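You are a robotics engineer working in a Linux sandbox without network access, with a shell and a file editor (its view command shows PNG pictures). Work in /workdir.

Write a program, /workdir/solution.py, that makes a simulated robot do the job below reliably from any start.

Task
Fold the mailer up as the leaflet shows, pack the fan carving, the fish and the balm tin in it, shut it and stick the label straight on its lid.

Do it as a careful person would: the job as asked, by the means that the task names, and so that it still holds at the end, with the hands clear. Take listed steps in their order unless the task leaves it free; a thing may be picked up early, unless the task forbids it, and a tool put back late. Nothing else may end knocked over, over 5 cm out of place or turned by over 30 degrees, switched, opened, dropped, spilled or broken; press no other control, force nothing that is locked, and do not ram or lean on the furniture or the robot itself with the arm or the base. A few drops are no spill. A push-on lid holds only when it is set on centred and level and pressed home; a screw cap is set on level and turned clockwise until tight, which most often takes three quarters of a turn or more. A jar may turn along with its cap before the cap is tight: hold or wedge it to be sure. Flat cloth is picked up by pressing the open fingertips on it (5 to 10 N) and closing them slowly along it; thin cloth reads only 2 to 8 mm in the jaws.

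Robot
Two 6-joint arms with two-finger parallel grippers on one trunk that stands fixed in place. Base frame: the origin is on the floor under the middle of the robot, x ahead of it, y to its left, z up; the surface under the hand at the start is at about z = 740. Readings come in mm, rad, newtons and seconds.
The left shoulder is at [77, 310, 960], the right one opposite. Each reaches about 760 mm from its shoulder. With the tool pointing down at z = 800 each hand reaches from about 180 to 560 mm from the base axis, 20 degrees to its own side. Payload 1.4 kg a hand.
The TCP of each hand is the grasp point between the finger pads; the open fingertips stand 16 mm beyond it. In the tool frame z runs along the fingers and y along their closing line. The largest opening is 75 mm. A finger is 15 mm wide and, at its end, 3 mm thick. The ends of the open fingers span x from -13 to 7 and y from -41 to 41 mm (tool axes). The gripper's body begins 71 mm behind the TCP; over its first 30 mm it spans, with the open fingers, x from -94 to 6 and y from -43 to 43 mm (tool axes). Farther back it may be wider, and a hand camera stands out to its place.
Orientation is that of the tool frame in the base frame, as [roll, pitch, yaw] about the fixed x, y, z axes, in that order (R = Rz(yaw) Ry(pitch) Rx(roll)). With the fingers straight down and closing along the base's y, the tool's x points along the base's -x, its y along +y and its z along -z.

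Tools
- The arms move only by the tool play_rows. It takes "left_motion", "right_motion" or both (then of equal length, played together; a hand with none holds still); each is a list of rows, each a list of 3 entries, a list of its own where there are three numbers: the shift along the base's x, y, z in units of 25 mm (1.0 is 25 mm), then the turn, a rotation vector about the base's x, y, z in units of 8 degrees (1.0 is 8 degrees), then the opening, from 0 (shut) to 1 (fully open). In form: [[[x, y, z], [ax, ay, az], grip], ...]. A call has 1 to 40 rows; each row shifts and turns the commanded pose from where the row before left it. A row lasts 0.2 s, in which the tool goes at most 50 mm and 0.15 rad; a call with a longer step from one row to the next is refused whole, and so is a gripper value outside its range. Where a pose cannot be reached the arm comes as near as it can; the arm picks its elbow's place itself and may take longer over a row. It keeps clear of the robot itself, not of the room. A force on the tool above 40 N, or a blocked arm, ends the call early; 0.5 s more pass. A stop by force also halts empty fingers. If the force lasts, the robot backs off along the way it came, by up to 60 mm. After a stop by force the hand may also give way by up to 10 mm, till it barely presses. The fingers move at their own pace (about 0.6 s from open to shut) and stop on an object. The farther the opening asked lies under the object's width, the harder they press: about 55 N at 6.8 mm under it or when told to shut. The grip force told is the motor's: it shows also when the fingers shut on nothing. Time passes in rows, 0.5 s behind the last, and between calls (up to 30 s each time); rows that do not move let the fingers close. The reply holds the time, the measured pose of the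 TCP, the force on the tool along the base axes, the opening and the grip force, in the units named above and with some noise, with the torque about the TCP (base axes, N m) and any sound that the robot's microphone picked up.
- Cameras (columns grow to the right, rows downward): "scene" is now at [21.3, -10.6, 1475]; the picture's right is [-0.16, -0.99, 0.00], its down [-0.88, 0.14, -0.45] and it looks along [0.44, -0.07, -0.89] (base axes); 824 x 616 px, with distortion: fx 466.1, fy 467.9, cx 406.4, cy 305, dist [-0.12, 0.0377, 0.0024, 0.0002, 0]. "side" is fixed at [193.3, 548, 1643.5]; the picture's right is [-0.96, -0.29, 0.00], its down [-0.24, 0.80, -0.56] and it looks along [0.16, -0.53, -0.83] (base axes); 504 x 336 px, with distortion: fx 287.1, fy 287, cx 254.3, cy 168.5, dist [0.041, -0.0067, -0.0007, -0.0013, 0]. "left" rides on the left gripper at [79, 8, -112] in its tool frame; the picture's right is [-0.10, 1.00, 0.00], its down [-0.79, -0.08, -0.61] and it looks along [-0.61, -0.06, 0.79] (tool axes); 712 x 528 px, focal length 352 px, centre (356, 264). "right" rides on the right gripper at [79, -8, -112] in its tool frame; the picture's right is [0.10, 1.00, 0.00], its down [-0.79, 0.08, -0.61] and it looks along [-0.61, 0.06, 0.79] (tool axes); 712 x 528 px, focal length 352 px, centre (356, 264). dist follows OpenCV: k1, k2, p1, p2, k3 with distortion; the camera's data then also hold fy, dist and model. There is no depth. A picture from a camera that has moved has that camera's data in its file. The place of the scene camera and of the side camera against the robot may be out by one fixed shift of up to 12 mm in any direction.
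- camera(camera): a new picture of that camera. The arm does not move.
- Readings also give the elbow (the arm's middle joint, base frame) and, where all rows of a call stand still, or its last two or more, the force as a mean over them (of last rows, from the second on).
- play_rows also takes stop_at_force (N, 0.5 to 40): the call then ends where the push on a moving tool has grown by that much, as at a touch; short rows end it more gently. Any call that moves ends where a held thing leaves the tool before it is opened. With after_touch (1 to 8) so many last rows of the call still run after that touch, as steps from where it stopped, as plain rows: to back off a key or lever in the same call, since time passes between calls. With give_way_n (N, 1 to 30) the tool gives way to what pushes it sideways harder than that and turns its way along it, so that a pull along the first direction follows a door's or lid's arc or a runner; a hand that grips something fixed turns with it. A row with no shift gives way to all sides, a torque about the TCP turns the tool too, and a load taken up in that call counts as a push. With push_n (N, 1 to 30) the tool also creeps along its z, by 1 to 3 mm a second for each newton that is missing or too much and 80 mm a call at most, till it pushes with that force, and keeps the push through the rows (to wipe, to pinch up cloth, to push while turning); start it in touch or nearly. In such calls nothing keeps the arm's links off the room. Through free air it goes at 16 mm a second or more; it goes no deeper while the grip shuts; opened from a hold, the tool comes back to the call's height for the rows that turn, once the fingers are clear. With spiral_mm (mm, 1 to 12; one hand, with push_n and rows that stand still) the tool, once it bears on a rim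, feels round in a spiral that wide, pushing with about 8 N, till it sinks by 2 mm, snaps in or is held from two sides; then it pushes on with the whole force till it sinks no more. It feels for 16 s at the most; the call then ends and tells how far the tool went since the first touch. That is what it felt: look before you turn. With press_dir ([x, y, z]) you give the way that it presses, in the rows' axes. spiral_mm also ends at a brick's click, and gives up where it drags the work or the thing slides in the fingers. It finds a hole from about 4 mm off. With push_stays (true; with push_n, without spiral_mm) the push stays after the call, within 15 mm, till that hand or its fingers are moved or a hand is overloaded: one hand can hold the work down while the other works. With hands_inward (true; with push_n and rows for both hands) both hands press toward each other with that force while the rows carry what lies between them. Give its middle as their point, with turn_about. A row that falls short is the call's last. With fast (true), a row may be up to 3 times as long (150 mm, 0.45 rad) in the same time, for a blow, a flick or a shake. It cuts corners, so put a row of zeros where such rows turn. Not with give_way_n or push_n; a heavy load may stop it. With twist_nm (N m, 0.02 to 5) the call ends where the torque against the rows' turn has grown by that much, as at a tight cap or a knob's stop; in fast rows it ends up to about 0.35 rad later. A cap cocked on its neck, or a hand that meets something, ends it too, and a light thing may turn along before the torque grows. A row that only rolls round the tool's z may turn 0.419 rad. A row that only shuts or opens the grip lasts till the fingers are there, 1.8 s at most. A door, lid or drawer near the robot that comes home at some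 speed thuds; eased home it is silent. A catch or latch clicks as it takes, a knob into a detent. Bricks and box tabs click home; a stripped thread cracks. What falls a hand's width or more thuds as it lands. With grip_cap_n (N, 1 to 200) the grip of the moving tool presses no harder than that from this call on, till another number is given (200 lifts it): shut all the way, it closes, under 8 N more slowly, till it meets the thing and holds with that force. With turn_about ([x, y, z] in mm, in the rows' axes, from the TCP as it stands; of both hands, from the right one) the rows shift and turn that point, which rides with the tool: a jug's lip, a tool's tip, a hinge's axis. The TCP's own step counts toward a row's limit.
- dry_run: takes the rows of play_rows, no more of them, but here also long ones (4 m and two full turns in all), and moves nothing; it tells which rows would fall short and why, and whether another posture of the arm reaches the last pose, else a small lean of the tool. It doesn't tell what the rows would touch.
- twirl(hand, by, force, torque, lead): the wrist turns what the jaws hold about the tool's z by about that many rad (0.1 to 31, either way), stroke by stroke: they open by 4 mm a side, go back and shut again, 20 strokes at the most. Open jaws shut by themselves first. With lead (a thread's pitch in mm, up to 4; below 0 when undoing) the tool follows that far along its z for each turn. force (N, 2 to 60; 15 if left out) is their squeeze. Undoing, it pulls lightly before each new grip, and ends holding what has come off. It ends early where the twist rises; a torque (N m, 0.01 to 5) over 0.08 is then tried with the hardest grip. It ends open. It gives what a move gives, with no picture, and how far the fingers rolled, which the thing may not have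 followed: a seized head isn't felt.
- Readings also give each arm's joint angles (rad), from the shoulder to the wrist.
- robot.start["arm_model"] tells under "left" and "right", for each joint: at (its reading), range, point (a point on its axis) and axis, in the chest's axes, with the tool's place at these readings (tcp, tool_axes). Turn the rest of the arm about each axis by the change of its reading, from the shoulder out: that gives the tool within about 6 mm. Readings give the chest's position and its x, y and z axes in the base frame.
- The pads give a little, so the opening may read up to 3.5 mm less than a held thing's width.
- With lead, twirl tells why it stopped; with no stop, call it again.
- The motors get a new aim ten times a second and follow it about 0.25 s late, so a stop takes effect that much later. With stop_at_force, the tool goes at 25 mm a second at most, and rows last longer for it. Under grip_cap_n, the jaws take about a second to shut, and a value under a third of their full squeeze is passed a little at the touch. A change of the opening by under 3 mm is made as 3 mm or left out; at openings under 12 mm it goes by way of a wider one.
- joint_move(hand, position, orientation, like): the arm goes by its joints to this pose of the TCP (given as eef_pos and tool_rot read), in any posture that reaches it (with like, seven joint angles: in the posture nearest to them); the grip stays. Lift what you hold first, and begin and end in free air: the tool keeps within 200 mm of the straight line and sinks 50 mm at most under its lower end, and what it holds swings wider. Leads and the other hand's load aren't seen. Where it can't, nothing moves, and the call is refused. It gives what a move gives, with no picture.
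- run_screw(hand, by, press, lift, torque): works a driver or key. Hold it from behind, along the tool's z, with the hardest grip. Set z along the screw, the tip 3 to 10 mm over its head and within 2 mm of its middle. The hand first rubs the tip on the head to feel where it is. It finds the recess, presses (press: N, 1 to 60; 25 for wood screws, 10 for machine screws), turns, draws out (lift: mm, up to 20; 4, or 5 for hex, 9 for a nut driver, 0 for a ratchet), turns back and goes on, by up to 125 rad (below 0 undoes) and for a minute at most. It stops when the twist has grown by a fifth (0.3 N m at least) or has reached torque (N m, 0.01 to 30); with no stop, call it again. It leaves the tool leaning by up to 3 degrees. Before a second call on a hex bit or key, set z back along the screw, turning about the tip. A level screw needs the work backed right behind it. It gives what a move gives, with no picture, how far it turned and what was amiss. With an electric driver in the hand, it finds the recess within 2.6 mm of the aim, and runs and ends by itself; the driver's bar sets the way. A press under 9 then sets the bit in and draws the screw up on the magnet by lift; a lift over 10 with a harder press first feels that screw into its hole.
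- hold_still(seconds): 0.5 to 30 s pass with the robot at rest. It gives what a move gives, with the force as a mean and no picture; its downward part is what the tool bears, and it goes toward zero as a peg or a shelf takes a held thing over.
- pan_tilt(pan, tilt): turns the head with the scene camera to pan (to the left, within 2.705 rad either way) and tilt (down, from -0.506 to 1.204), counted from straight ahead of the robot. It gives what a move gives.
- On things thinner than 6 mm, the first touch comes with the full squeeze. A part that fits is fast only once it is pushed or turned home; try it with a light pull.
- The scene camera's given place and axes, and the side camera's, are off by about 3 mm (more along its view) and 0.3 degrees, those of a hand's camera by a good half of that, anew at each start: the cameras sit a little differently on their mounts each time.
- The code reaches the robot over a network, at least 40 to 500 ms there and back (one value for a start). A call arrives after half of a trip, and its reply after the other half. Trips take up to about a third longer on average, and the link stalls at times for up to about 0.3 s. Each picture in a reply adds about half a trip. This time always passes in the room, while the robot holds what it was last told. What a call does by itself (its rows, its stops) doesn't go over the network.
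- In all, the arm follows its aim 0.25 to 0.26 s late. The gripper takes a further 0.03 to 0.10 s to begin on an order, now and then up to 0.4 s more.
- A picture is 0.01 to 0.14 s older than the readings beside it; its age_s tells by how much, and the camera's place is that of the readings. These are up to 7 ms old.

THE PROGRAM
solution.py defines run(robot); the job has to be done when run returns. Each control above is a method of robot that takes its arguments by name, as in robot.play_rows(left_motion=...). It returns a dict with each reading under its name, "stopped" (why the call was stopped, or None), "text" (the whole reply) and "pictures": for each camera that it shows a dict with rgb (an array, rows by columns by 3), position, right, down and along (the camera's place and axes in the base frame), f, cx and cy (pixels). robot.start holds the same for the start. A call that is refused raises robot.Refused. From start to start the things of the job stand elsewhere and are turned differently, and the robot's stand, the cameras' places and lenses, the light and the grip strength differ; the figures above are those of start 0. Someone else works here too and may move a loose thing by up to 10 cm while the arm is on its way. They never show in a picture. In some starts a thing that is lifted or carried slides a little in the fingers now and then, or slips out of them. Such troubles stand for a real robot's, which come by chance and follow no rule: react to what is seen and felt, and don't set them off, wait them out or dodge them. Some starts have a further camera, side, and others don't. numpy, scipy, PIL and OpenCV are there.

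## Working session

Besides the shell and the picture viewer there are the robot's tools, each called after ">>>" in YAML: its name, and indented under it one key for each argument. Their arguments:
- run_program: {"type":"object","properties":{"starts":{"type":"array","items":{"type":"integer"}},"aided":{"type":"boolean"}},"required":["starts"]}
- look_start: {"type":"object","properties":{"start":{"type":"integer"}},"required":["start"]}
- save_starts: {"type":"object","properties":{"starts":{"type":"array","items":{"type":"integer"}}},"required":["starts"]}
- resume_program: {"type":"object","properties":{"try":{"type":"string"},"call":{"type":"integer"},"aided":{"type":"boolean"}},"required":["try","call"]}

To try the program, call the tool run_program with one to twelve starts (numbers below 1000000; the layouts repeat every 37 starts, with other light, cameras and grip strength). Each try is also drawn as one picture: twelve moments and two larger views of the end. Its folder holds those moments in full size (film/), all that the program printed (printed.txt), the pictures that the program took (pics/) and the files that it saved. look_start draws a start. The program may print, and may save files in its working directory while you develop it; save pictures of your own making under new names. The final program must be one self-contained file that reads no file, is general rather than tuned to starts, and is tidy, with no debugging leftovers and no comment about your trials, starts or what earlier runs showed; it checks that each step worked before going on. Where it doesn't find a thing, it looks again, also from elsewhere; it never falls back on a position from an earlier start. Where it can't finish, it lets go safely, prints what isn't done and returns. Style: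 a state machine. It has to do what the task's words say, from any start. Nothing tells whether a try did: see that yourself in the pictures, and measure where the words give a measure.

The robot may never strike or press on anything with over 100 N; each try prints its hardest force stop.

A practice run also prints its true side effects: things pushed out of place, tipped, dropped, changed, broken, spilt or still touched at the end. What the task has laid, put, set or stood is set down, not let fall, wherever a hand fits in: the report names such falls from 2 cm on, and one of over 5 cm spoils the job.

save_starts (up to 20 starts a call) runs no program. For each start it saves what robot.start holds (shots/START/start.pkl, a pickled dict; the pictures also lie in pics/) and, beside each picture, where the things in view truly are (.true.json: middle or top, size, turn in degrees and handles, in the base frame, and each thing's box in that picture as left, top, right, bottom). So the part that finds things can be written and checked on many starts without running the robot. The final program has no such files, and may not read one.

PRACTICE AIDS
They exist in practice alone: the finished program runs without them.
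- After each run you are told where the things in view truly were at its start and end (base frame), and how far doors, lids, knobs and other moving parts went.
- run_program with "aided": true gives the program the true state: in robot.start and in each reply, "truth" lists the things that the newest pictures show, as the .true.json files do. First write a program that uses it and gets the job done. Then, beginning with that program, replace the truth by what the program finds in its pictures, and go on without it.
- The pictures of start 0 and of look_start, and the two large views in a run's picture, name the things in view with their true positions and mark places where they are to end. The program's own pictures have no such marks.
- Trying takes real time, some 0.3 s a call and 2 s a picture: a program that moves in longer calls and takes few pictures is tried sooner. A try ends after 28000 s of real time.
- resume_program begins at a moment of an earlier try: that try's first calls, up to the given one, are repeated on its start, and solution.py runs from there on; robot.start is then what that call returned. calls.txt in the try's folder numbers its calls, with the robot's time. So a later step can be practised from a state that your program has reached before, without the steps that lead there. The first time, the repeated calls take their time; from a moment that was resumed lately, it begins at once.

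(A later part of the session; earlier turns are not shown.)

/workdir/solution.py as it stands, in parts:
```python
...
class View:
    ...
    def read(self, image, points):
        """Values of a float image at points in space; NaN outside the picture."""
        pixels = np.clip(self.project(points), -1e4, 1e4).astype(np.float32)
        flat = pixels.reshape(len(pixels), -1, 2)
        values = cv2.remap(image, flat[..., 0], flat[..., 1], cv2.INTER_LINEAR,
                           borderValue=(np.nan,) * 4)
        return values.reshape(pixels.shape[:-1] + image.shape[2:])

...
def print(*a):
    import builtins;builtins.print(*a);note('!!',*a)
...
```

>>> resume_program:
  try: "093_start133"
  call: 671
  aided: true

```text
start 133: the program ran to its end; ended at 963 s after 40 calls; force stops 0; side effects: none; picture: runs/096_start133/film.png
truly, at the start (base frame, mm): mailer middle [362.0, 27.0, 741.0], turned -96.0 degrees; fan carving middle [614.0, 365.0, 757.0], turned -91.0 degrees; mailer inside top [366.0, 27.0, 743.0], turned -96.0 degrees; fish middle [534.0, 368.0, 757.0], turned -91.0 degrees; balm tin middle [454.0, 369.0, 757.0], turned -91.0 degrees; label middle [513.0, -291.0, 815.0], turned -97.0 degrees; yellow duster middle [358.0, 516.0, 758.0], its own corners [[267.0, 554.0, 741.0], [249.0, 509.0, 741.0], [448.0, 515.0, 741.0], [398.0, 585.0, 743.0]], 31% lying open; mailer right inner wall middle [341.0, -186.0, 741.0], turned to 0.0 degrees (shut 90.0, open 0.0); label feeder middle [551.0, -296.0, 777.0], turned -97.0 degrees; mailer right wall top middle [345.0, -147.0, 741.0], turned to 0.0 degrees (shut 90.0, open 0.0); mailer right outer wall middle [349.0, -107.0, 741.0], turned to 0.0 degrees (shut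 90.0, open 0.0); mailer right front ear middle [254.0, -85.0, 741.0], turned to -0.0 degrees (shut 90.0, open 0.0); mailer right back ear middle [446.0, -104.0, 741.0], turned to 0.0 degrees (shut 90.0, open 0.0); mailer left inner wall middle [384.0, 240.0, 741.0], turned to 0.0 degrees (shut 90.0, open 0.0); mailer right lid wing middle [544.0, -106.0, 741.0], turned to 0.0 degrees (shut 90.0, open 0.0); order board middle [534.0, 367.0, 744.0], turned -91.0 degrees
truly, at the end (base frame, mm): mailer middle [340.0, 46.0, 741.0], turned -90.0 degrees; fan carving middle [347.0, 13.0, 751.0], turned -21.0 degrees; mailer inside top [344.0, 46.0, 743.0], turned -90.0 degrees; fish middle [530.0, 371.0, 757.0], turned -76.0 degrees; balm tin middle [456.0, 367.0, 757.0], turned -87.0 degrees; label middle [513.0, -291.0, 815.0], turned -97.0 degrees; order board middle [534.0, 367.0, 744.0], turned -91.0 degrees; blue duster middle [583.0, 524.0, 755.0], its own corners [[560.0, 517.0, 746.0], [515.0, 492.0, 741.0], [694.0, 496.0, 741.0], [690.0, 620.0, 741.0]], 35% lying open; yellow duster middle [358.0, 516.0, 758.0], its own corners [[267.0, 554.0, 741.0], [249.0, 509.0, 741.0], [448.0, 515.0, 741.0], [398.0, 585.0, 743.0]], 31% lying open; mailer left lid wing middle [403.0, 161.0, 875.0], turned to 0.0 degrees (shut 90.0, open 0.0); mailer left wall top middle [339.0, 142.0, 815.0], turned to 88.1 degrees (shut 90.0, open 0.0); mailer left outer wall middle [339.0, 145.0, 778.0], turned to 89.6 degrees (shut 90.0, open 0.0); mailer left inner wall middle [339.0, 138.0, 779.0], turned to 91.3 degrees (shut 90.0, open 0.0); label feeder middle [551.0, -296.0, 777.0], turned -97.0 degrees; mailer lid middle [403.0, 47.0, 874.0], turned to -0.8 degrees (shut 90.0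, open 0.0); mailer back wall middle [402.0, 47.0, 778.0], turned to 89.4 degrees (shut 90.0, open 0.0)
truly, parts that move: mailer right inner wall turns from 90 (shut) to 0 (open) degrees: 0 at the start, 0 to 0 on the way, 0 at the end; mailer right wall top turns from 90 (shut) to 0 (open) degrees: 0 at the start, 0 to 0 on the way, 0 at the end; mailer right outer wall turns from 90 (shut) to 0 (open) degrees: 0 at the start, 0 to 0 on the way, 0 at the end; mailer right front ear turns from 90 (shut) to 0 (open) degrees: -0 at the start, -0 to -0 on the way, -0 at the end; mailer right back ear turns from 90 (shut) to 0 (open) degrees: 0 at the start, 0 to 0 on the way, 0 at the end; mailer left inner wall turns from 90 (shut) to 0 (open) degrees: 0 at the start, 0 to 91.3 on the way, 91.3 at the end; mailer right lid wing turns from 90 (shut) to 0 (open) degrees: 0 at the start, 0 to 0 on the way, 0 at the end; mailer left lid wing turns from 90 (shut) to 0 (open) degrees: 0 at the start, 0 to 0 on the way, 0 at the end
```

```bash
cd /workdir; grep -v "NEAR\|touch_down" runs/096_start133/out.txt | cut -d'|' -f1 | cut -c1-130
```

```text
672 SEE fish 0.63 at 515 371 14 err [-0.4  2.8 -1. ] 
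673 SEE balm tin 0.67 at 470 372 0 err [ 1.7  0.8 -3. ] 
   THING fish [165.5 316.5] yaw 14.7 tilt 0 [749.0, 766.0] 
675 hover* l t928 at [-11.2  25.6  80. ] miss [-1.2  0.6  0. ] F [-6.7 -1.4  0.6] p8 gap 60.0 
676 SEE fish 0.68 at 515 367 14 err [-1.5 -1.2 -0.5] 
676 SEE fish 0.73 at 512 378 14 err [-1.4  9.8 -0.5] 
space 2.3 [1.  0.3 0. ]
678 nudge* l t932 at [-0.1 -1.5 60.8] miss [-0.1 -1.5  0.8] F [-5.3 -0.5  0.1] p3 gap 12.2 
702 nudge l t952 at [-0.7  0.6 15.5] miss [-0.7  0.6  1.5] F [-6.4 -0.6  7.6] p3 gap 12.2 
704 nudge l t955 at [27.5  1.4 15.7] miss [-10.9   1.7   1.7] F [-9.3 -2.5  5.3] p1 gap 12.6 
706 nudge l t957 at [38.5  0.5 16.2] miss [-10.1   1.9   2.2] F [-9.8 -1.6  4.8] p1 gap 12.6 
708 nudge l t960 at [36.9  1.8 58.4] miss [-1.6  1.3 -1.6] F [ 1.8 -0.5 -3.7] p3 gap 12.2 
710 hover* l t962 at [-13.   27.2  78.8] miss [-3.   2.2 -1.2] F [ 5.   2.5 -1.1] p8 gap 60.2 
711 SEE fish 0.72 at 541 384 14 err [-0.2  8.7  0. ] 
711 SEE fish 0.72 at 540 386 14 err [-0.2 10.7  0. ] 
space 31.7 [1.  0.2 0. ]
   THING fish [192.7 323.1] yaw 13.7 tilt 0 [749.0, 766.0] 
```

```bash
cd /workdir && cat src/*.py > solution.py && python3 -c "import ast;ast.parse(open('solution.py').read())" && (python3 -m pyflakes solution.py 2>&1 | head); awk 'length>122' solution.py | head; grep -n "open(\|truth\|pickle\|note(" solution.py | head; python3 - <<'E'
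import re,ast
s=open('/workdir/solution.py').read();t=ast.parse(s)
names=[n.name for n in ast.walk(t) if isinstance(n,(ast.FunctionDef,ast.ClassDef))]+[x.id for n in t.body if isinstance(n,ast.Assign) for g in n.targets for x in ast.walk(g) if isinstance(x,ast.Name)]
print('unused',[n for n in names if len(re.findall(r'\b'+n+r'\b',s))<2])
E
rm -rf old/src_097; cp -r src old/src_097; cp solution.py old/solution_097.py; wc -l solution.py
```

```text
python3.13: No module named pyflakes
unused []
1895 solution.py
```

>>> run_program:
  starts: [136,137,138,139,140,141,142,143,144,145,162,170]

```text
start 136: the program ran to its end; ended at 898 s after 848 calls; force stops 0; side effects: none; picture: runs/097_start136/film.png
truly, at the start (base frame, mm): mailer middle [291.0, -23.0, 741.0], turned -86.0 degrees; fan carving middle [550.0, 315.0, 757.0], turned -90.0 degrees; mailer inside top [295.0, -22.0, 743.0], turned -86.0 degrees; fish middle [470.0, 316.0, 757.0], turned -90.0 degrees; balm tin middle [390.0, 315.0, 757.0], turned -90.0 degrees; label middle [461.0, -345.0, 815.0], turned -86.0 degrees; mailer right outer wall middle [301.0, -157.0, 741.0], turned to 0.0 degrees (shut 90.0, open 0.0); yellow duster middle [308.0, 466.0, 758.0], its own corners [[218.0, 504.0, 741.0], [199.0, 459.0, 741.0], [398.0, 465.0, 741.0], [348.0, 535.0, 743.0]], 31% lying open; mailer right back ear middle [397.0, -137.0, 741.0], turned to 0.0 degrees (shut 90.0, open 0.0); mailer back wall middle [389.0, -15.0, 741.0], turned to -0.0 degrees (shut 90.0, open 0.0); mailer right wall top middle [304.0, -197.0, 741.0], turned to 0.0 degrees (shut 90.0, open 0.0); mailer right front ear middle [204.0, -152.0, 741.0], turned to -0.0 degrees (shut 90.0, open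 0.0); mailer front wall middle [194.0, -30.0, 741.0], turned to 0.0 degrees (shut 90.0, open 0.0); mailer right inner wall middle [307.0, -236.0, 741.0], turned to 0.0 degrees (shut 90.0, open 0.0); mailer right lid wing middle [494.0, -122.0, 741.0], turned to 0.0 degrees (shut 90.0, open 0.0); mailer lid middle [485.0, -8.0, 741.0], turned to -0.0 degrees (shut 90.0, open 0.0)
truly, at the end (base frame, mm): mailer middle [353.0, 22.0, 741.0], turned -93.0 degrees; fan carving middle [354.0, -19.0, 751.0], turned -22.0 degrees; mailer inside top [357.0, 22.0, 743.0], turned -93.0 degrees; fish middle [354.0, 34.0, 751.0], turned -7.0 degrees; balm tin middle [357.0, 76.0, 751.0], turned -94.0 degrees; label middle [353.0, 1.0, 814.0], turned -93.0 degrees; yellow duster middle [308.0, 466.0, 758.0], its own corners [[218.0, 504.0, 741.0], [199.0, 459.0, 741.0], [398.0, 465.0, 741.0], [348.0, 535.0, 743.0]], 31% lying open; label feeder middle [499.0, -343.0, 777.0], turned -86.0 degrees; order board middle [470.0, 315.0, 744.0], turned -90.0 degrees; blue duster middle [533.0, 474.0, 755.0], its own corners [[510.0, 467.0, 746.0], [465.0, 442.0, 741.0], [644.0, 446.0, 741.0], [640.0, 570.0, 741.0]], 35% lying open; mailer left wall top middle [358.0, 118.0, 815.0], turned to 84.9 degrees (shut 90.0, open 0.0); mailer left front ear middle [324.0, 119.0, 777.0], turned to 89.6 degrees (shut 90.0, open 0.0); mailer left outer wall middle [358.0, 121.0, 778.0], turned to 89.6 degrees (shut 90.0, open 0.0); mailer left inner wall middle [358.0, 114.0, 779.0], turned to 94.5 degrees (shut 90.0, open 0.0); mailer left lid wing middle [359.0, 106.0, 785.0], turned to 96.5 degrees (shut 90.0, open 0.0); mailer left back ear middle [391.0, 116.0, 776.0], turned to 89.6 degrees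 (shut 90.0, open 0.0)
truly, parts that move: mailer right outer wall turns from 90 (shut) to 0 (open) degrees: 0 at the start, 0 to 90.4 on the way, 89.6 at the end; mailer right back ear turns from 90 (shut) to 0 (open) degrees: 0 at the start, 0 to 172 on the way, 89.6 at the end; mailer back wall turns from 90 (shut) to 0 (open) degrees: -0 at the start, -0 to 92.2 on the way, 90.7 at the end; mailer right wall top turns from 90 (shut) to 0 (open) degrees: 0 at the start, -0.6 to 90.7 on the way, 89.2 at the end; mailer right front ear turns from 90 (shut) to 0 (open) degrees: -0 at the start, -0 to 172 on the way, 89.6 at the end; mailer front wall turns from 90 (shut) to 0 (open) degrees: 0 at the start, 0 to 91 on the way, 89.4 at the end; mailer right inner wall turns from 90 (shut) to 0 (open) degrees: 0 at the start, 0 to 137 on the way, 90.3 at the end; mailer right lid wing turns from 90 (shut) to 0 (open) degrees: 0 at the start, 0 to 172 on the way, 103 at the end
The mailer is packed, shut and labelled.

start 137: the program ran to its end; ended at 995 s after 895 calls; force stops 0; side effects: none; picture: runs/097_start137/film.png
truly, at the start (base frame, mm): mailer middle [409.0, -119.0, 741.0], turned -100.0 degrees; fan carving middle [625.0, 217.0, 757.0], turned -90.0 degrees; mailer inside top [413.0, -120.0, 743.0], turned -100.0 degrees; fish middle [545.0, 218.0, 757.0], turned -90.0 degrees; balm tin middle [465.0, 216.0, 757.0], turned -90.0 degrees; label middle [510.0, -450.0, 815.0], turned -90.0 degrees; mailer right outer wall middle [384.0, -252.0, 741.0], turned to 0.0 degrees (shut 90.0, open 0.0); mailer right wall top middle [377.0, -291.0, 741.0], turned to 0.0 degrees (shut 90.0, open 0.0); mailer right front ear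 middle [292.0, -222.0, 741.0], turned to -0.0 degrees (shut 90.0, open 0.0); mailer right back ear middle [482.0, -257.0, 741.0], turned to 0.0 degrees (shut 90.0, open 0.0); mailer front wall middle [313.0, -102.0, 741.0], turned to 0.0 degrees (shut 90.0, open 0.0); mailer right inner wall middle [370.0, -330.0, 741.0], turned to 0.0 degrees (shut 90.0, open 0.0); mailer back wall middle [505.0, -137.0, 741.0], turned to -0.0 degrees (shut 90.0, open 0.0); yellow duster middle [358.0, 366.0, 758.0], its own corners [[268.0, 404.0, 741.0], [249.0, 359.0, 741.0], [448.0, 365.0, 741.0], [398.0, 435.0, 743.0]], 31% lying open; mailer right lid wing middle [579.0, -267.0, 741.0], turned to 0.0 degrees (shut 90.0, open 0.0); mailer left outer wall middle [433.0, 14.0, 741.0], turned to 0.0 degrees (shut 90.0, open 0.0)
truly, at the end (base frame, mm): mailer middle [351.0, -47.0, 741.0], turned -94.0 degrees; fan carving middle [357.0, -89.0, 751.0], turned -26.0 degrees; mailer inside top [355.0, -47.0, 743.0], turned -94.0 degrees; fish middle [354.0, -33.0, 751.0], turned -5.0 degrees; balm tin middle [355.0, 8.0, 751.0], turned -93.0 degrees; label middle [350.0, -67.0, 814.0], turned -94.0 degrees; yellow duster middle [358.0, 366.0, 758.0], its own corners [[268.0, 404.0, 741.0], [249.0, 359.0, 741.0], [448.0, 365.0, 741.0], [398.0, 435.0, 743.0]], 31% lying open; label feeder middle [548.0, -450.0, 777.0], turned -90.0 degrees; mailer right wall top middle [345.0, -142.0, 815.0], turned to 88.8 degrees (shut 90.0, open 0.0); blue duster middle [584.0, 374.0, 755.0], its own corners [[560.0, 367.0, 746.0], [515.0, 342.0, 741.0], [694.0, 345.0, 741.0], [690.0, 470.0, 741.0]], 35% lying open; mailer right outer wall middle [345.0, -145.0, 778.0], turned to 89.6 degrees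 (shut 90.0, open 0.0); mailer right front ear middle [311.0, -140.0, 777.0], turned to 89.6 degrees (shut 90.0, open 0.0); mailer right inner wall middle [345.0, -138.0, 779.0], turned to 90.7 degrees (shut 90.0, open 0.0); mailer right back ear middle [378.0, -144.0, 776.0], turned to 89.6 degrees (shut 90.0, open 0.0); mailer right lid wing middle [348.0, -127.0, 785.0], turned to 103.0 degrees (shut 90.0, open 0.0); order board middle [545.0, 216.0, 744.0], turned -90.0 degrees
truly, parts that move: mailer right outer wall turns from 90 (shut) to 0 (open) degrees: 0 at the start, -0.1 to 90.4 on the way, 89.6 at the end; mailer right wall top turns from 90 (shut) to 0 (open) degrees: 0 at the start, -0.4 to 90.5 on the way, 88.8 at the end; mailer right front ear turns from 90 (shut) to 0 (open) degrees: -0 at the start, -0 to 172 on the way, 89.6 at the end; mailer right back ear turns from 90 (shut) to 0 (open) degrees: 0 at the start, 0 to 172 on the way, 89.6 at the end; mailer front wall turns from 90 (shut) to 0 (open) degrees: 0 at the start, 0 to 91.1 on the way, 89.4 at the end; mailer right inner wall turns from 90 (shut) to 0 (open) degrees: 0 at the start, 0 to 139.8 on the way, 90.7 at the end; mailer back wall turns from 90 (shut) to 0 (open) degrees: -0 at the start, -0 to 92.2 on the way, 90.7 at the end; mailer right lid wing turns from 90 (shut) to 0 (open) degrees: 0 at the start, -0.5 to 172 on the way, 103 at the end
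The mailer is packed, shut and labelled.

start 138: the program ran to its end; ended at 1037 s after 896 calls; force stops 0; side effects: none; picture: runs/097_start138/film.png
truly, at the start (base frame, mm): mailer middle [354.0, 30.0, 741.0], turned -94.0 degrees; fan carving middle [541.0, 354.0, 757.0], turned -94.0 degrees; mailer inside top [358.0, 29.0, 743.0], turned -94.0 degrees; fish middle [461.0, 360.0, 757.0], turned -94.0 degrees; balm tin middle [381.0, 364.0, 757.0], turned -94.0 degrees; label middle [464.0, -274.0, 815.0], turned -87.0 degrees; yellow duster middle [308.0, 516.0, 758.0], its own corners [[218.0, 554.0, 741.0], [199.0, 509.0, 741.0], [398.0, 515.0, 741.0], [348.0, 585.0, 743.0]], 31% lying open; mailer right front ear middle [249.0, -87.0, 741.0], turned to -0.0 degrees (shut 90.0, open 0.0); mailer right outer wall middle [345.0, -105.0, 741.0], turned to 0.0 degrees (shut 90.0, open 0.0); mailer front wall middle [256.0, 36.0, 741.0], turned to 0.0 degrees (shut 90.0, open 0.0); mailer right wall top middle [343.0, -145.0, 741.0], turned to 0.0 degrees (shut 90.0, open 0.0); mailer right inner wall middle [340.0, -184.0, 741.0], turned to 0.0 degrees (shut 90.0, open 0.0); mailer right back ear middle [442.0, -99.0, 741.0], turned to 0.0 degrees (shut 90.0, open 0.0); mailer back wall middle [452.0, 23.0, 741.0], turned to -0.0 degrees (shut 90.0, open 0.0); mailer left front ear middle [265.0, 158.0, 741.0], turned to -0.0 degrees (shut 90.0, open 0.0); mailer left outer wall middle [362.0, 164.0, 741.0], turned to 0.0 degrees (shut 90.0, open 0.0)
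truly, at the end (base frame, mm): mailer middle [354.0, 33.0, 741.0], turned -92.0 degrees; fan carving middle [361.0, -12.0, 751.0], turned -19.0 degrees; mailer inside top [358.0, 32.0, 743.0], turned -92.0 degrees; fish middle [358.0, 45.0, 751.0], turned -2.0 degrees; balm tin middle [357.0, 86.0, 751.0], turned -95.0 degrees; label middle [355.0, 13.0, 815.0], turned -91.0 degrees; yellow duster middle [308.0, 516.0, 758.0], its own corners [[218.0, 554.0, 741.0], [199.0, 509.0, 741.0], [398.0, 515.0, 741.0], [348.0, 585.0, 743.0]], 31% lying open; order board middle [461.0, 359.0, 744.0], turned -94.0 degrees; label feeder middle [502.0, -272.0, 777.0], turned -87.0 degrees; blue duster middle [534.0, 524.0, 755.0], its own corners [[510.0, 517.0, 746.0], [465.0, 492.0, 741.0], [644.0, 495.0, 741.0], [640.0, 620.0, 741.0]], 35% lying open; mailer left wall top middle [357.0, 128.0, 815.0], turned to 85.6 degrees (shut 90.0, open 0.0); mailer left front ear middle [323.0, 129.0, 777.0], turned to 89.6 degrees (shut 90.0, open 0.0); mailer left outer wall middle [357.0, 131.0, 778.0], turned to 89.6 degrees (shut 90.0, open 0.0); mailer left inner wall middle [357.0, 124.0, 779.0], turned to 93.8 degrees (shut 90.0, open 0.0); mailer left lid wing middle [359.0, 116.0, 785.0], turned to 96.8 degrees (shut 90.0, open 0.0); mailer left back ear middle [391.0, 127.0, 776.0], turned to 89.6 degrees (shut 90.0, open 0.0)
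truly, parts that move: mailer right front ear turns from 90 (shut) to 0 (open) degrees: -0 at the start, -0 to 172 on the way, 89.6 at the end; mailer right outer wall turns from 90 (shut) to 0 (open) degrees: 0 at the start, 0 to 90.4 on the way, 89.6 at the end; mailer front wall turns from 90 (shut) to 0 (open) degrees: 0 at the start, 0 to 91.1 on the way, 89.5 at the end; mailer right wall top turns from 90 (shut) to 0 (open) degrees: 0 at the start, -1.7 to 90.9 on the way, 88.8 at the end; mailer right inner wall turns from 90 (shut) to 0 (open) degrees: 0 at the start, 0 to 139.2 on the way, 90.6 at the end; mailer right back ear turns from 90 (shut) to 0 (open) degrees: 0 at the start, 0 to 170.1 on the way, 89.6 at the end; mailer back wall turns from 90 (shut) to 0 (open) degrees: -0 at the start, -0 to 92.2 on the way, 90.7 at the end; mailer left front ear turns from 90 (shut) to 0 (open) degrees: -0 at the start, -0 to 172 on the way, 89.6 at the end
The mailer is packed, shut and labelled.

start 139: the program ran to its end; ended at 1545 s after 1136 calls; force stops 0; side effects: none; picture: runs/097_start139/film.png
truly, at the start (base frame, mm): mailer middle [341.0, -122.0, 741.0], turned -86.0 degrees; fan carving middle [563.0, 209.0, 757.0], turned -92.0 degrees; mailer inside top [345.0, -122.0, 743.0], turned -86.0 degrees; fish middle [483.0, 213.0, 757.0], turned -92.0 degrees; balm tin middle [403.0, 215.0, 757.0], turned -92.0 degrees; label middle [462.0, -435.0, 815.0], turned -90.0 degrees; yellow duster middle [308.0, 366.0, 758.0], its own corners [[218.0, 404.0, 741.0], [199.0, 359.0, 741.0], [398.0, 365.0, 741.0], [348.0, 435.0, 743.0]], 31% lying open; mailer right outer wall middle [351.0, -257.0, 741.0], turned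 to 0.0 degrees (shut 90.0, open 0.0); mailer right wall top middle [354.0, -297.0, 741.0], turned to 0.0 degrees (shut 90.0, open 0.0); mailer right front ear middle [253.0, -252.0, 741.0], turned to -0.0 degrees (shut 90.0, open 0.0); mailer right back ear middle [446.0, -238.0, 741.0], turned to 0.0 degrees (shut 90.0, open 0.0); mailer front wall middle [243.0, -130.0, 741.0], turned to 0.0 degrees (shut 90.0, open 0.0); mailer back wall middle [439.0, -115.0, 741.0], turned to -0.0 degrees (shut 90.0, open 0.0); mailer right inner wall middle [357.0, -336.0, 741.0], turned to 0.0 degrees (shut 90.0, open 0.0); mailer right lid wing middle [543.0, -222.0, 741.0], turned to 0.0 degrees (shut 90.0, open 0.0); mailer lid middle [535.0, -108.0, 741.0], turned to -0.0 degrees (shut 90.0, open 0.0)
truly, at the end (base frame, mm): mailer middle [343.0, -42.0, 741.0], turned -92.0 degrees; mailer inside top [347.0, -42.0, 743.0], turned -92.0 degrees; fish middle [346.0, -30.0, 751.0], turned -5.0 degrees; balm tin middle [347.0, 9.0, 751.0], turned -97.0 degrees; label middle [342.0, -59.0, 814.0], turned -91.0 degrees; yellow duster middle [308.0, 366.0, 758.0], its own corners [[218.0, 404.0, 741.0], [199.0, 359.0, 741.0], [398.0, 365.0, 741.0], [348.0, 435.0, 743.0]], 31% lying open; label feeder middle [500.0, -435.0, 777.0], turned -90.0 degrees; blue duster middle [534.0, 374.0, 755.0], its own corners [[510.0, 367.0, 746.0], [465.0, 342.0, 741.0], [644.0, 345.0, 741.0], [640.0, 470.0, 741.0]], 35% lying open; mailer right wall top middle [340.0, -137.0, 815.0], turned to 88.9 degrees (shut 90.0, open 0.0); mailer right outer wall middle [339.0, -140.0, 778.0], turned to 89.6 degrees (shut 90.0, open 0.0); mailer right front ear middle [306.0, -135.0, 777.0], turned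 to 89.6 degrees (shut 90.0, open 0.0); mailer right inner wall middle [340.0, -133.0, 779.0], turned to 90.5 degrees (shut 90.0, open 0.0); mailer right back ear middle [373.0, -138.0, 776.0], turned to 89.6 degrees (shut 90.0, open 0.0); mailer right lid wing middle [342.0, -123.0, 785.0], turned to 103.0 degrees (shut 90.0, open 0.0); order board middle [483.0, 212.0, 744.0], turned -92.0 degrees; mailer left wall top middle [347.0, 53.0, 815.0], turned to 84.1 degrees (shut 90.0, open 0.0)
truly, parts that move: mailer right outer wall turns from 90 (shut) to 0 (open) degrees: 0 at the start, 0 to 90.4 on the way, 89.6 at the end; mailer right wall top turns from 90 (shut) to 0 (open) degrees: 0 at the start, -1.7 to 90.5 on the way, 88.9 at the end; mailer right front ear turns from 90 (shut) to 0 (open) degrees: -0 at the start, -0 to 172 on the way, 89.6 at the end; mailer right back ear turns from 90 (shut) to 0 (open) degrees: 0 at the start, 0 to 172 on the way, 89.6 at the end; mailer front wall turns from 90 (shut) to 0 (open) degrees: 0 at the start, 0 to 89.8 on the way, 89.5 at the end; mailer back wall turns from 90 (shut) to 0 (open) degrees: -0 at the start, -0 to 92.2 on the way, 90.7 at the end; mailer right inner wall turns from 90 (shut) to 0 (open) degrees: 0 at the start, 0 to 141 on the way, 90.5 at the end; mailer right lid wing turns from 90 (shut) to 0 (open) degrees: 0 at the start, 0 to 172 on the way, 103 at the end
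Setback in crease_flaps: the right inner hinge does not stay folded
The mailer is packed, shut and labelled.

start 140: the program ran to its end; ended at 968 s after 929 calls; force stops 1, the hardest at 40 N; side effects: none; picture: runs/097_start140/film.png
truly, at the start (base frame, mm): mailer middle [324.0, -167.0, 741.0], turned -91.0 degrees; fan carving middle [550.0, 165.0, 757.0], turned -90.0 degrees; mailer inside top [328.0, -167.0, 743.0], turned -91.0 degrees; fish middle [470.0, 166.0, 757.0], turned -90.0 degrees; balm tin middle [390.0, 165.0, 757.0], turned -90.0 degrees; label middle [462.0, -485.0, 815.0], turned -90.0 degrees; yellow duster middle [308.0, 316.0, 758.0], its own corners [[218.0, 354.0, 741.0], [199.0, 309.0, 741.0], [398.0, 315.0, 741.0], [348.0, 385.0, 743.0]], 31% lying open; mailer front wall middle [226.0, -164.0, 741.0], turned to 0.0 degrees (shut 90.0, open 0.0); mailer right front ear middle [224.0, -287.0, 741.0], turned to -0.0 degrees (shut 90.0, open 0.0); mailer right outer wall middle [321.0, -302.0, 741.0], turned to 0.0 degrees (shut 90.0, open 0.0); mailer back wall middle [422.0, -169.0, 741.0], turned to -0.0 degrees (shut 90.0, open 0.0); mailer left front ear middle [230.0, -42.0, 741.0], turned to -0.0 degrees (shut 90.0, open 0.0); mailer right wall top middle [320.0, -342.0, 741.0], turned to 0.0 degrees (shut 90.0, open 0.0); mailer left outer wall middle [327.0, -32.0, 741.0], turned to 0.0 degrees (shut 90.0, open 0.0); mailer right back ear middle [418.0, -292.0, 741.0], turned to 0.0 degrees (shut 90.0, open 0.0); blue duster middle [534.0, 324.0, 755.0], its own corners [[510.0, 317.0, 746.0], [465.0, 292.0, 741.0], [644.0, 295.0, 741.0], [640.0, 420.0, 741.0]], 35% lying open
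truly, at the end (base frame, mm): mailer middle [340.0, -45.0, 741.0], turned -96.0 degrees; fan carving middle [344.0, -84.0, 751.0], turned -27.0 degrees; mailer inside top [344.0, -45.0, 743.0], turned -96.0 degrees; fish middle [348.0, -30.0, 751.0], turned -4.0 degrees; balm tin middle [346.0, 10.0, 751.0], turned -96.0 degrees; label middle [336.0, -65.0, 814.0], turned -96.0 degrees; yellow duster middle [308.0, 316.0, 758.0], its own corners [[218.0, 354.0, 741.0], [199.0, 309.0, 741.0], [398.0, 315.0, 741.0], [348.0, 385.0, 743.0]], 31% lying open; label feeder middle [500.0, -485.0, 777.0], turned -90.0 degrees; blue duster middle [534.0, 324.0, 755.0], its own corners [[510.0, 317.0, 746.0], [465.0, 292.0, 741.0], [644.0, 295.0, 741.0], [640.0, 420.0, 741.0]], 35% lying open; mailer right wall top middle [330.0, -139.0, 815.0], turned to 89.2 degrees (shut 90.0, open 0.0); mailer right outer wall middle [330.0, -143.0, 778.0], turned to 89.6 degrees (shut 90.0, open 0.0); mailer right front ear middle [296.0, -136.0, 777.0], turned to 89.6 degrees (shut 90.0, open 0.0); mailer right back ear middle [363.0, -143.0, 776.0], turned to 89.6 degrees (shut 90.0, open 0.0); mailer right inner wall middle [330.0, -136.0, 779.0], turned to 90.3 degrees (shut 90.0, open 0.0); mailer right lid wing middle [333.0, -125.0, 785.0], turned to 103.0 degrees (shut 90.0, open 0.0); order board middle [470.0, 165.0, 744.0], turned -90.0 degrees
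truly, parts that move: mailer front wall turns from 90 (shut) to 0 (open) degrees: 0 at the start, 0 to 89.6 on the way, 89.5 at the end; mailer right front ear turns from 90 (shut) to 0 (open) degrees: -0 at the start, -0 to 172 on the way, 89.6 at the end; mailer right outer wall turns from 90 (shut) to 0 (open) degrees: 0 at the start, 0 to 90.4 on the way, 89.6 at the end; mailer back wall turns from 90 (shut) to 0 (open) degrees: -0 at the start, -0 to 92.2 on the way, 90.7 at the end; mailer left front ear turns from 90 (shut) to 0 (open) degrees: -0 at the start, -0 to 171.5 on the way, 89.6 at the end; mailer right wall top turns from 90 (shut) to 0 (open) degrees: 0 at the start, -0.2 to 90.8 on the way, 89.2 at the end; mailer left outer wall turns from 90 (shut) to 0 (open) degrees: 0 at the start, 0 to 90.4 on the way, 89.6 at the end; mailer right back ear turns from 90 (shut) to 0 (open) degrees: 0 at the start, 0 to 172 on the way, 89.6 at the end
Setback in lock_right_side: stopped in row 3 (right hand): the force on the tool passed its limit at 40 N (the readings are from after the stop); the commanded pose is now the measured one
Setback in pack: stopped in row 5 (left hand): the held thing left the tool; the commanded pose is now the measured one
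The mailer is packed, shut and labelled.

start 141: the program ran to its end; ended at 1036 s after 892 calls; force stops 0; side effects: none; picture: runs/097_start141/film.png
truly, at the start (base frame, mm): mailer middle [265.0, -17.0, 741.0], turned -92.0 degrees; fan carving middle [500.0, 315.0, 757.0], turned -90.0 degrees; mailer inside top [269.0, -17.0, 743.0], turned -92.0 degrees; fish middle [420.0, 316.0, 757.0], turned -90.0 degrees; balm tin middle [340.0, 315.0, 757.0], turned -90.0 degrees; label middle [412.0, -335.0, 815.0], turned -90.0 degrees; mailer right outer wall middle [261.0, -152.0, 741.0], turned to 0.0 degrees (shut 90.0, open 0.0); mailer back wall middle [363.0, -19.0, 741.0], turned to -0.0 degrees (shut 90.0, open 0.0); mailer front wall middle [167.0, -14.0, 741.0], turned to 0.0 degrees (shut 90.0, open 0.0); mailer right back ear middle [358.0, -142.0, 741.0], turned to 0.0 degrees (shut 90.0, open 0.0); mailer right front ear middle [165.0, -137.0, 741.0], turned to -0.0 degrees (shut 90.0, open 0.0); mailer right wall top middle [260.0, -192.0, 741.0], turned to 0.0 degrees (shut 90.0, open 0.0); yellow duster middle [258.0, 466.0, 758.0], its own corners [[168.0, 504.0, 741.0], [149.0, 459.0, 741.0], [348.0, 465.0, 741.0], [298.0, 535.0, 743.0]], 31% lying open; mailer right inner wall middle [259.0, -231.0, 741.0], turned to 0.0 degrees (shut 90.0, open 0.0); mailer left outer wall middle [268.0, 118.0, 741.0], turned to 0.0 degrees (shut 90.0, open 0.0); mailer left back ear middle [365.0, 103.0, 741.0], turned to 0.0 degrees (shut 90.0, open 0.0)
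truly, at the end (base frame, mm): mailer middle [366.0, 17.0, 741.0], turned -91.0 degrees; fan carving middle [368.0, -25.0, 751.0], turned -19.0 degrees; mailer inside top [370.0, 17.0, 743.0], turned -91.0 degrees; fish middle [362.0, 30.0, 751.0], turned -5.0 degrees; balm tin middle [369.0, 70.0, 751.0], turned -92.0 degrees; label middle [368.0, -3.0, 814.0], turned -90.0 degrees; yellow duster middle [258.0, 466.0, 758.0], its own corners [[168.0, 504.0, 741.0], [149.0, 459.0, 741.0], [348.0, 465.0, 741.0], [298.0, 535.0, 743.0]], 31% lying open; label feeder middle [450.0, -335.0, 777.0], turned -90.0 degrees; blue duster middle [484.0, 474.0, 755.0], its own corners [[460.0, 467.0, 746.0], [415.0, 442.0, 741.0], [594.0, 445.0, 741.0], [590.0, 570.0, 741.0]], 35% lying open; order board middle [420.0, 315.0, 744.0], turned -90.0 degrees; green t-shirt middle [608.0, -510.0, 784.0], its own corners (two of the hem, then the upper outer ends) [[600.0, -416.0, 743.0], [627.0, -520.0, 742.0], [479.0, -429.0, 752.0], [667.0, -441.0, 741.0]], the middle of its top edge [576.0, -620.0, 744.0], 12% lying open; mailer left wall top middle [367.0, 112.0, 815.0], turned to 86.7 degrees (shut 90.0, open 0.0); mailer left front ear middle [333.0, 112.0, 777.0], turned to 89.6 degrees (shut 90.0, open 0.0); mailer left outer wall middle [367.0, 115.0, 778.0], turned to 89.6 degrees (shut 90.0, open 0.0); mailer left inner wall middle [367.0, 108.0, 779.0], turned to 92.7 degrees (shut 90.0, open 0.0); mailer left lid wing middle [369.0, 101.0, 785.0], turned to 96.8 degrees (shut 90.0, open 0.0)
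truly, parts that move: mailer right outer wall turns from 90 (shut) to 0 (open) degrees: 0 at the start, 0 to 90.4 on the way, 89.6 at the end; mailer back wall turns from 90 (shut) to 0 (open) degrees: -0 at the start, -0 to 92.2 on the way, 90.7 at the end; mailer front wall turns from 90 (shut) to 0 (open) degrees: 0 at the start, 0 to 90.3 on the way, 89.4 at the end; mailer right back ear turns from 90 (shut) to 0 (open) degrees: 0 at the start, 0 to 171.6 on the way, 89.6 at the end; mailer right front ear turns from 90 (shut) to 0 (open) degrees: -0 at the start, -0 to 172 on the way, 89.6 at the end; mailer right wall top turns from 90 (shut) to 0 (open) degrees: 0 at the start, 0 to 90.8 on the way, 89.1 at the end; mailer right inner wall turns from 90 (shut) to 0 (open) degrees: 0 at the start, 0 to 138.4 on the way, 90.4 at the end; mailer left outer wall turns from 90 (shut) to 0 (open) degrees: 0 at the start, 0 to 90.4 on the way, 89.6 at the end
The mailer is packed, shut and labelled.

start 142: the program ran to its end; ended at 929 s after 909 calls; force stops 0; side effects: none; picture: runs/097_start142/film.png
truly, at the start (base frame, mm): mailer middle [352.0, -120.0, 741.0], turned -100.0 degrees; fan carving middle [600.0, 215.0, 757.0], turned -90.0 degrees; mailer inside top [356.0, -121.0, 743.0], turned -100.0 degrees; fish middle [520.0, 216.0, 757.0], turned -90.0 degrees; balm tin middle [440.0, 215.0, 757.0], turned -90.0 degrees; label middle [510.0, -446.0, 815.0], turned -95.0 degrees; yellow duster middle [358.0, 366.0, 758.0], its own corners [[268.0, 404.0, 741.0], [249.0, 359.0, 741.0], [448.0, 365.0, 741.0], [398.0, 435.0, 743.0]], 31% lying open; mailer front wall middle [256.0, -103.0, 741.0], turned to 0.0 degrees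 (shut 90.0, open 0.0); mailer right front ear middle [235.0, -224.0, 741.0], turned to -0.0 degrees (shut 90.0, open 0.0); mailer right outer wall middle [328.0, -253.0, 741.0], turned to 0.0 degrees (shut 90.0, open 0.0); mailer back wall middle [449.0, -138.0, 741.0], turned to -0.0 degrees (shut 90.0, open 0.0); mailer right wall top middle [321.0, -292.0, 741.0], turned to 0.0 degrees (shut 90.0, open 0.0); mailer left front ear middle [279.0, 17.0, 741.0], turned to -0.0 degrees (shut 90.0, open 0.0); mailer left outer wall middle [376.0, 13.0, 741.0], turned to 0.0 degrees (shut 90.0, open 0.0); mailer right back ear middle [426.0, -258.0, 741.0], turned to 0.0 degrees (shut 90.0, open 0.0); mailer right inner wall middle [314.0, -331.0, 741.0], turned to 0.0 degrees (shut 90.0, open 0.0)
truly, at the end (base frame, mm): mailer middle [344.0, -44.0, 741.0], turned -93.0 degrees; fan carving middle [348.0, -86.0, 751.0], turned -19.0 degrees; mailer inside top [348.0, -44.0, 743.0], turned -93.0 degrees; balm tin middle [348.0, 9.0, 751.0], turned -93.0 degrees; label middle [343.0, -65.0, 815.0], turned -93.0 degrees; yellow duster middle [358.0, 366.0, 758.0], its own corners [[268.0, 404.0, 741.0], [249.0, 359.0, 741.0], [448.0, 365.0, 741.0], [398.0, 435.0, 743.0]], 31% lying open; label feeder middle [548.0, -450.0, 777.0], turned -95.0 degrees; mailer right wall top middle [339.0, -139.0, 815.0], turned to 88.9 degrees (shut 90.0, open 0.0); mailer right outer wall middle [339.0, -143.0, 778.0], turned to 89.6 degrees (shut 90.0, open 0.0); mailer right front ear middle [305.0, -137.0, 777.0], turned to 89.6 degrees (shut 90.0, open 0.0); blue duster middle [584.0, 374.0, 755.0], its own corners [[560.0, 367.0, 746.0], [515.0, 342.0, 741.0], [694.0, 345.0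, 741.0], [690.0, 470.0, 741.0]], 35% lying open; mailer right inner wall middle [339.0, -135.0, 779.0], turned to 90.6 degrees (shut 90.0, open 0.0); mailer right back ear middle [372.0, -141.0, 776.0], turned to 89.6 degrees (shut 90.0, open 0.0); mailer right lid wing middle [341.0, -125.0, 786.0], turned to 103.1 degrees (shut 90.0, open 0.0); order board middle [520.0, 215.0, 744.0], turned -90.0 degrees; mailer left wall top middle [350.0, 51.0, 815.0], turned to 84.4 degrees (shut 90.0, open 0.0)
truly, parts that move: mailer front wall turns from 90 (shut) to 0 (open) degrees: 0 at the start, 0 to 91.1 on the way, 89.4 at the end; mailer right front ear turns from 90 (shut) to 0 (open) degrees: -0 at the start, -0 to 172 on the way, 89.6 at the end; mailer right outer wall turns from 90 (shut) to 0 (open) degrees: 0 at the start, 0 to 90.4 on the way, 89.6 at the end; mailer back wall turns from 90 (shut) to 0 (open) degrees: -0 at the start, -0 to 92.2 on the way, 90.7 at the end; mailer right wall top turns from 90 (shut) to 0 (open) degrees: 0 at the start, -0.5 to 90.1 on the way, 88.9 at the end; mailer left front ear turns from 90 (shut) to 0 (open) degrees: -0 at the start, -0 to 172 on the way, 89.6 at the end; mailer left outer wall turns from 90 (shut) to 0 (open) degrees: 0 at the start, -0.1 to 90.4 on the way, 89.7 at the end; mailer right back ear turns from 90 (shut) to 0 (open) degrees: 0 at the start, 0 to 172 on the way, 89.6 at the end
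The mailer is packed, shut and labelled.

start 143: the program ran to its end; ended at 1816 s after 1562 calls; force stops 0; side effects: none; picture: runs/097_start143/film.png
truly, at the start (base frame, mm): mailer middle [345.0, -70.0, 741.0], turned -76.0 degrees; fan carving middle [537.0, 268.0, 757.0], turned -89.0 degrees; mailer inside top [349.0, -69.0, 743.0], turned -76.0 degrees; fish middle [457.0, 268.0, 757.0], turned -89.0 degrees; balm tin middle [377.0, 266.0, 757.0], turned -89.0 degrees; label middle [463.0, -379.0, 815.0], turned -90.0 degrees; mailer front wall middle [251.0, -94.0, 741.0], turned to 0.0 degrees (shut 90.0, open 0.0); mailer right front ear middle [282.0, -212.0, 741.0], turned to -0.0 degrees (shut 90.0, open 0.0); mailer right outer wall middle [379.0, -200.0, 741.0], turned to 0.0 degrees (shut 90.0, open 0.0); mailer left inner wall middle [292.0, 138.0, 741.0], turned to 0.0 degrees (shut 90.0, open 0.0); mailer right wall top middle [389.0, -239.0, 741.0], turned to 0.0 degrees (shut 90.0, open 0.0); mailer left wall top middle [302.0, 100.0, 741.0], turned to 0.0 degrees (shut 90.0, open 0.0); mailer back wall middle [440.0, -45.0, 741.0], turned to -0.0 degrees (shut 90.0, open 0.0); mailer right back ear middle [469.0, -164.0, 741.0], turned to 0.0 degrees (shut 90.0, open 0.0); mailer left outer wall middle [312.0, 61.0, 741.0], turned to 0.0 degrees (shut 90.0, open 0.0); mailer left front ear middle [221.0, 25.0, 741.0], turned to -0.0 degrees (shut 90.0, open 0.0)
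truly, at the end (base frame, mm): mailer middle [343.0, -3.0, 741.0], turned -92.0 degrees; fan carving middle [351.0, -41.0, 751.0], turned -22.0 degrees; mailer inside top [347.0, -3.0, 743.0], turned -92.0 degrees; fish middle [353.0, 8.0, 751.0], turned 2.0 degrees; balm tin middle [347.0, 48.0, 751.0], turned -92.0 degrees; label middle [344.0, -24.0, 815.0], turned -92.0 degrees; yellow duster middle [308.0, 416.0, 758.0], its own corners [[218.0, 454.0, 741.0], [199.0, 409.0, 741.0], [398.0, 415.0, 741.0], [348.0, 485.0, 743.0]], 31% lying open; label feeder middle [501.0, -379.0, 777.0], turned -90.0 degrees; blue duster middle [534.0, 424.0, 755.0], its own corners [[510.0, 417.0, 746.0], [465.0, 392.0, 741.0], [644.0, 395.0, 741.0], [640.0, 520.0, 741.0]], 35% lying open; order board middle [457.0, 267.0, 744.0], turned -89.0 degrees; mailer right wall top middle [339.0, -98.0, 815.0], turned to 88.7 degrees (shut 90.0, open 0.0); mailer left wall top middle [347.0, 92.0, 815.0], turned to 83.5 degrees (shut 90.0, open 0.0); mailer right outer wall middle [339.0, -101.0, 778.0], turned to 89.6 degrees (shut 90.0, open 0.0); mailer left front ear middle [313.0, 94.0, 777.0], turned to 89.6 degrees (shut 90.0, open 0.0); mailer right front ear middle [305.0, -97.0, 777.0], turned to 89.6 degrees (shut 90.0, open 0.0); mailer left outer wall middle [347.0, 95.0, 778.0], turned to 89.7 degrees (shut 90.0, open 0.0)
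truly, parts that move: mailer front wall turns from 90 (shut) to 0 (open) degrees: 0 at the start, 0 to 91 on the way, 89.4 at the end; mailer right front ear turns from 90 (shut) to 0 (open) degrees: -0 at the start, -0 to 171.4 on the way, 89.6 at the end; mailer right outer wall turns from 90 (shut) to 0 (open) degrees: 0 at the start, 0 to 90.4 on the way, 89.6 at the end; mailer left inner wall turns from 90 (shut) to 0 (open) degrees: 0 at the start, -0.7 to 139.7 on the way, 95.9 at the end; mailer right wall top turns from 90 (shut) to 0 (open) degrees: 0 at the start, -1.7 to 90.3 on the way, 88.7 at the end; mailer left wall top turns from 90 (shut) to 0 (open) degrees: 0 at the start, -0.8 to 89.4 on the way, 83.5 at the end; mailer back wall turns from 90 (shut) to 0 (open) degrees: -0 at the start, -0 to 92.2 on the way, 90.7 at the end; mailer right back ear turns from 90 (shut) to 0 (open) degrees: 0 at the start, 0 to 172 on the way, 89.6 at the end
Setback in crease_flaps: the right inner hinge does not stay folded
Setback in crease_flaps: the right inner hinge does not stay folded
Setback in crease_flaps: the right inner hinge does not stay folded
The mailer is packed, shut and labelled.

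start 144: the program ran to its end; ended at 1008 s after 945 calls; force stops 0; side effects: none; picture: runs/097_start144/film.png
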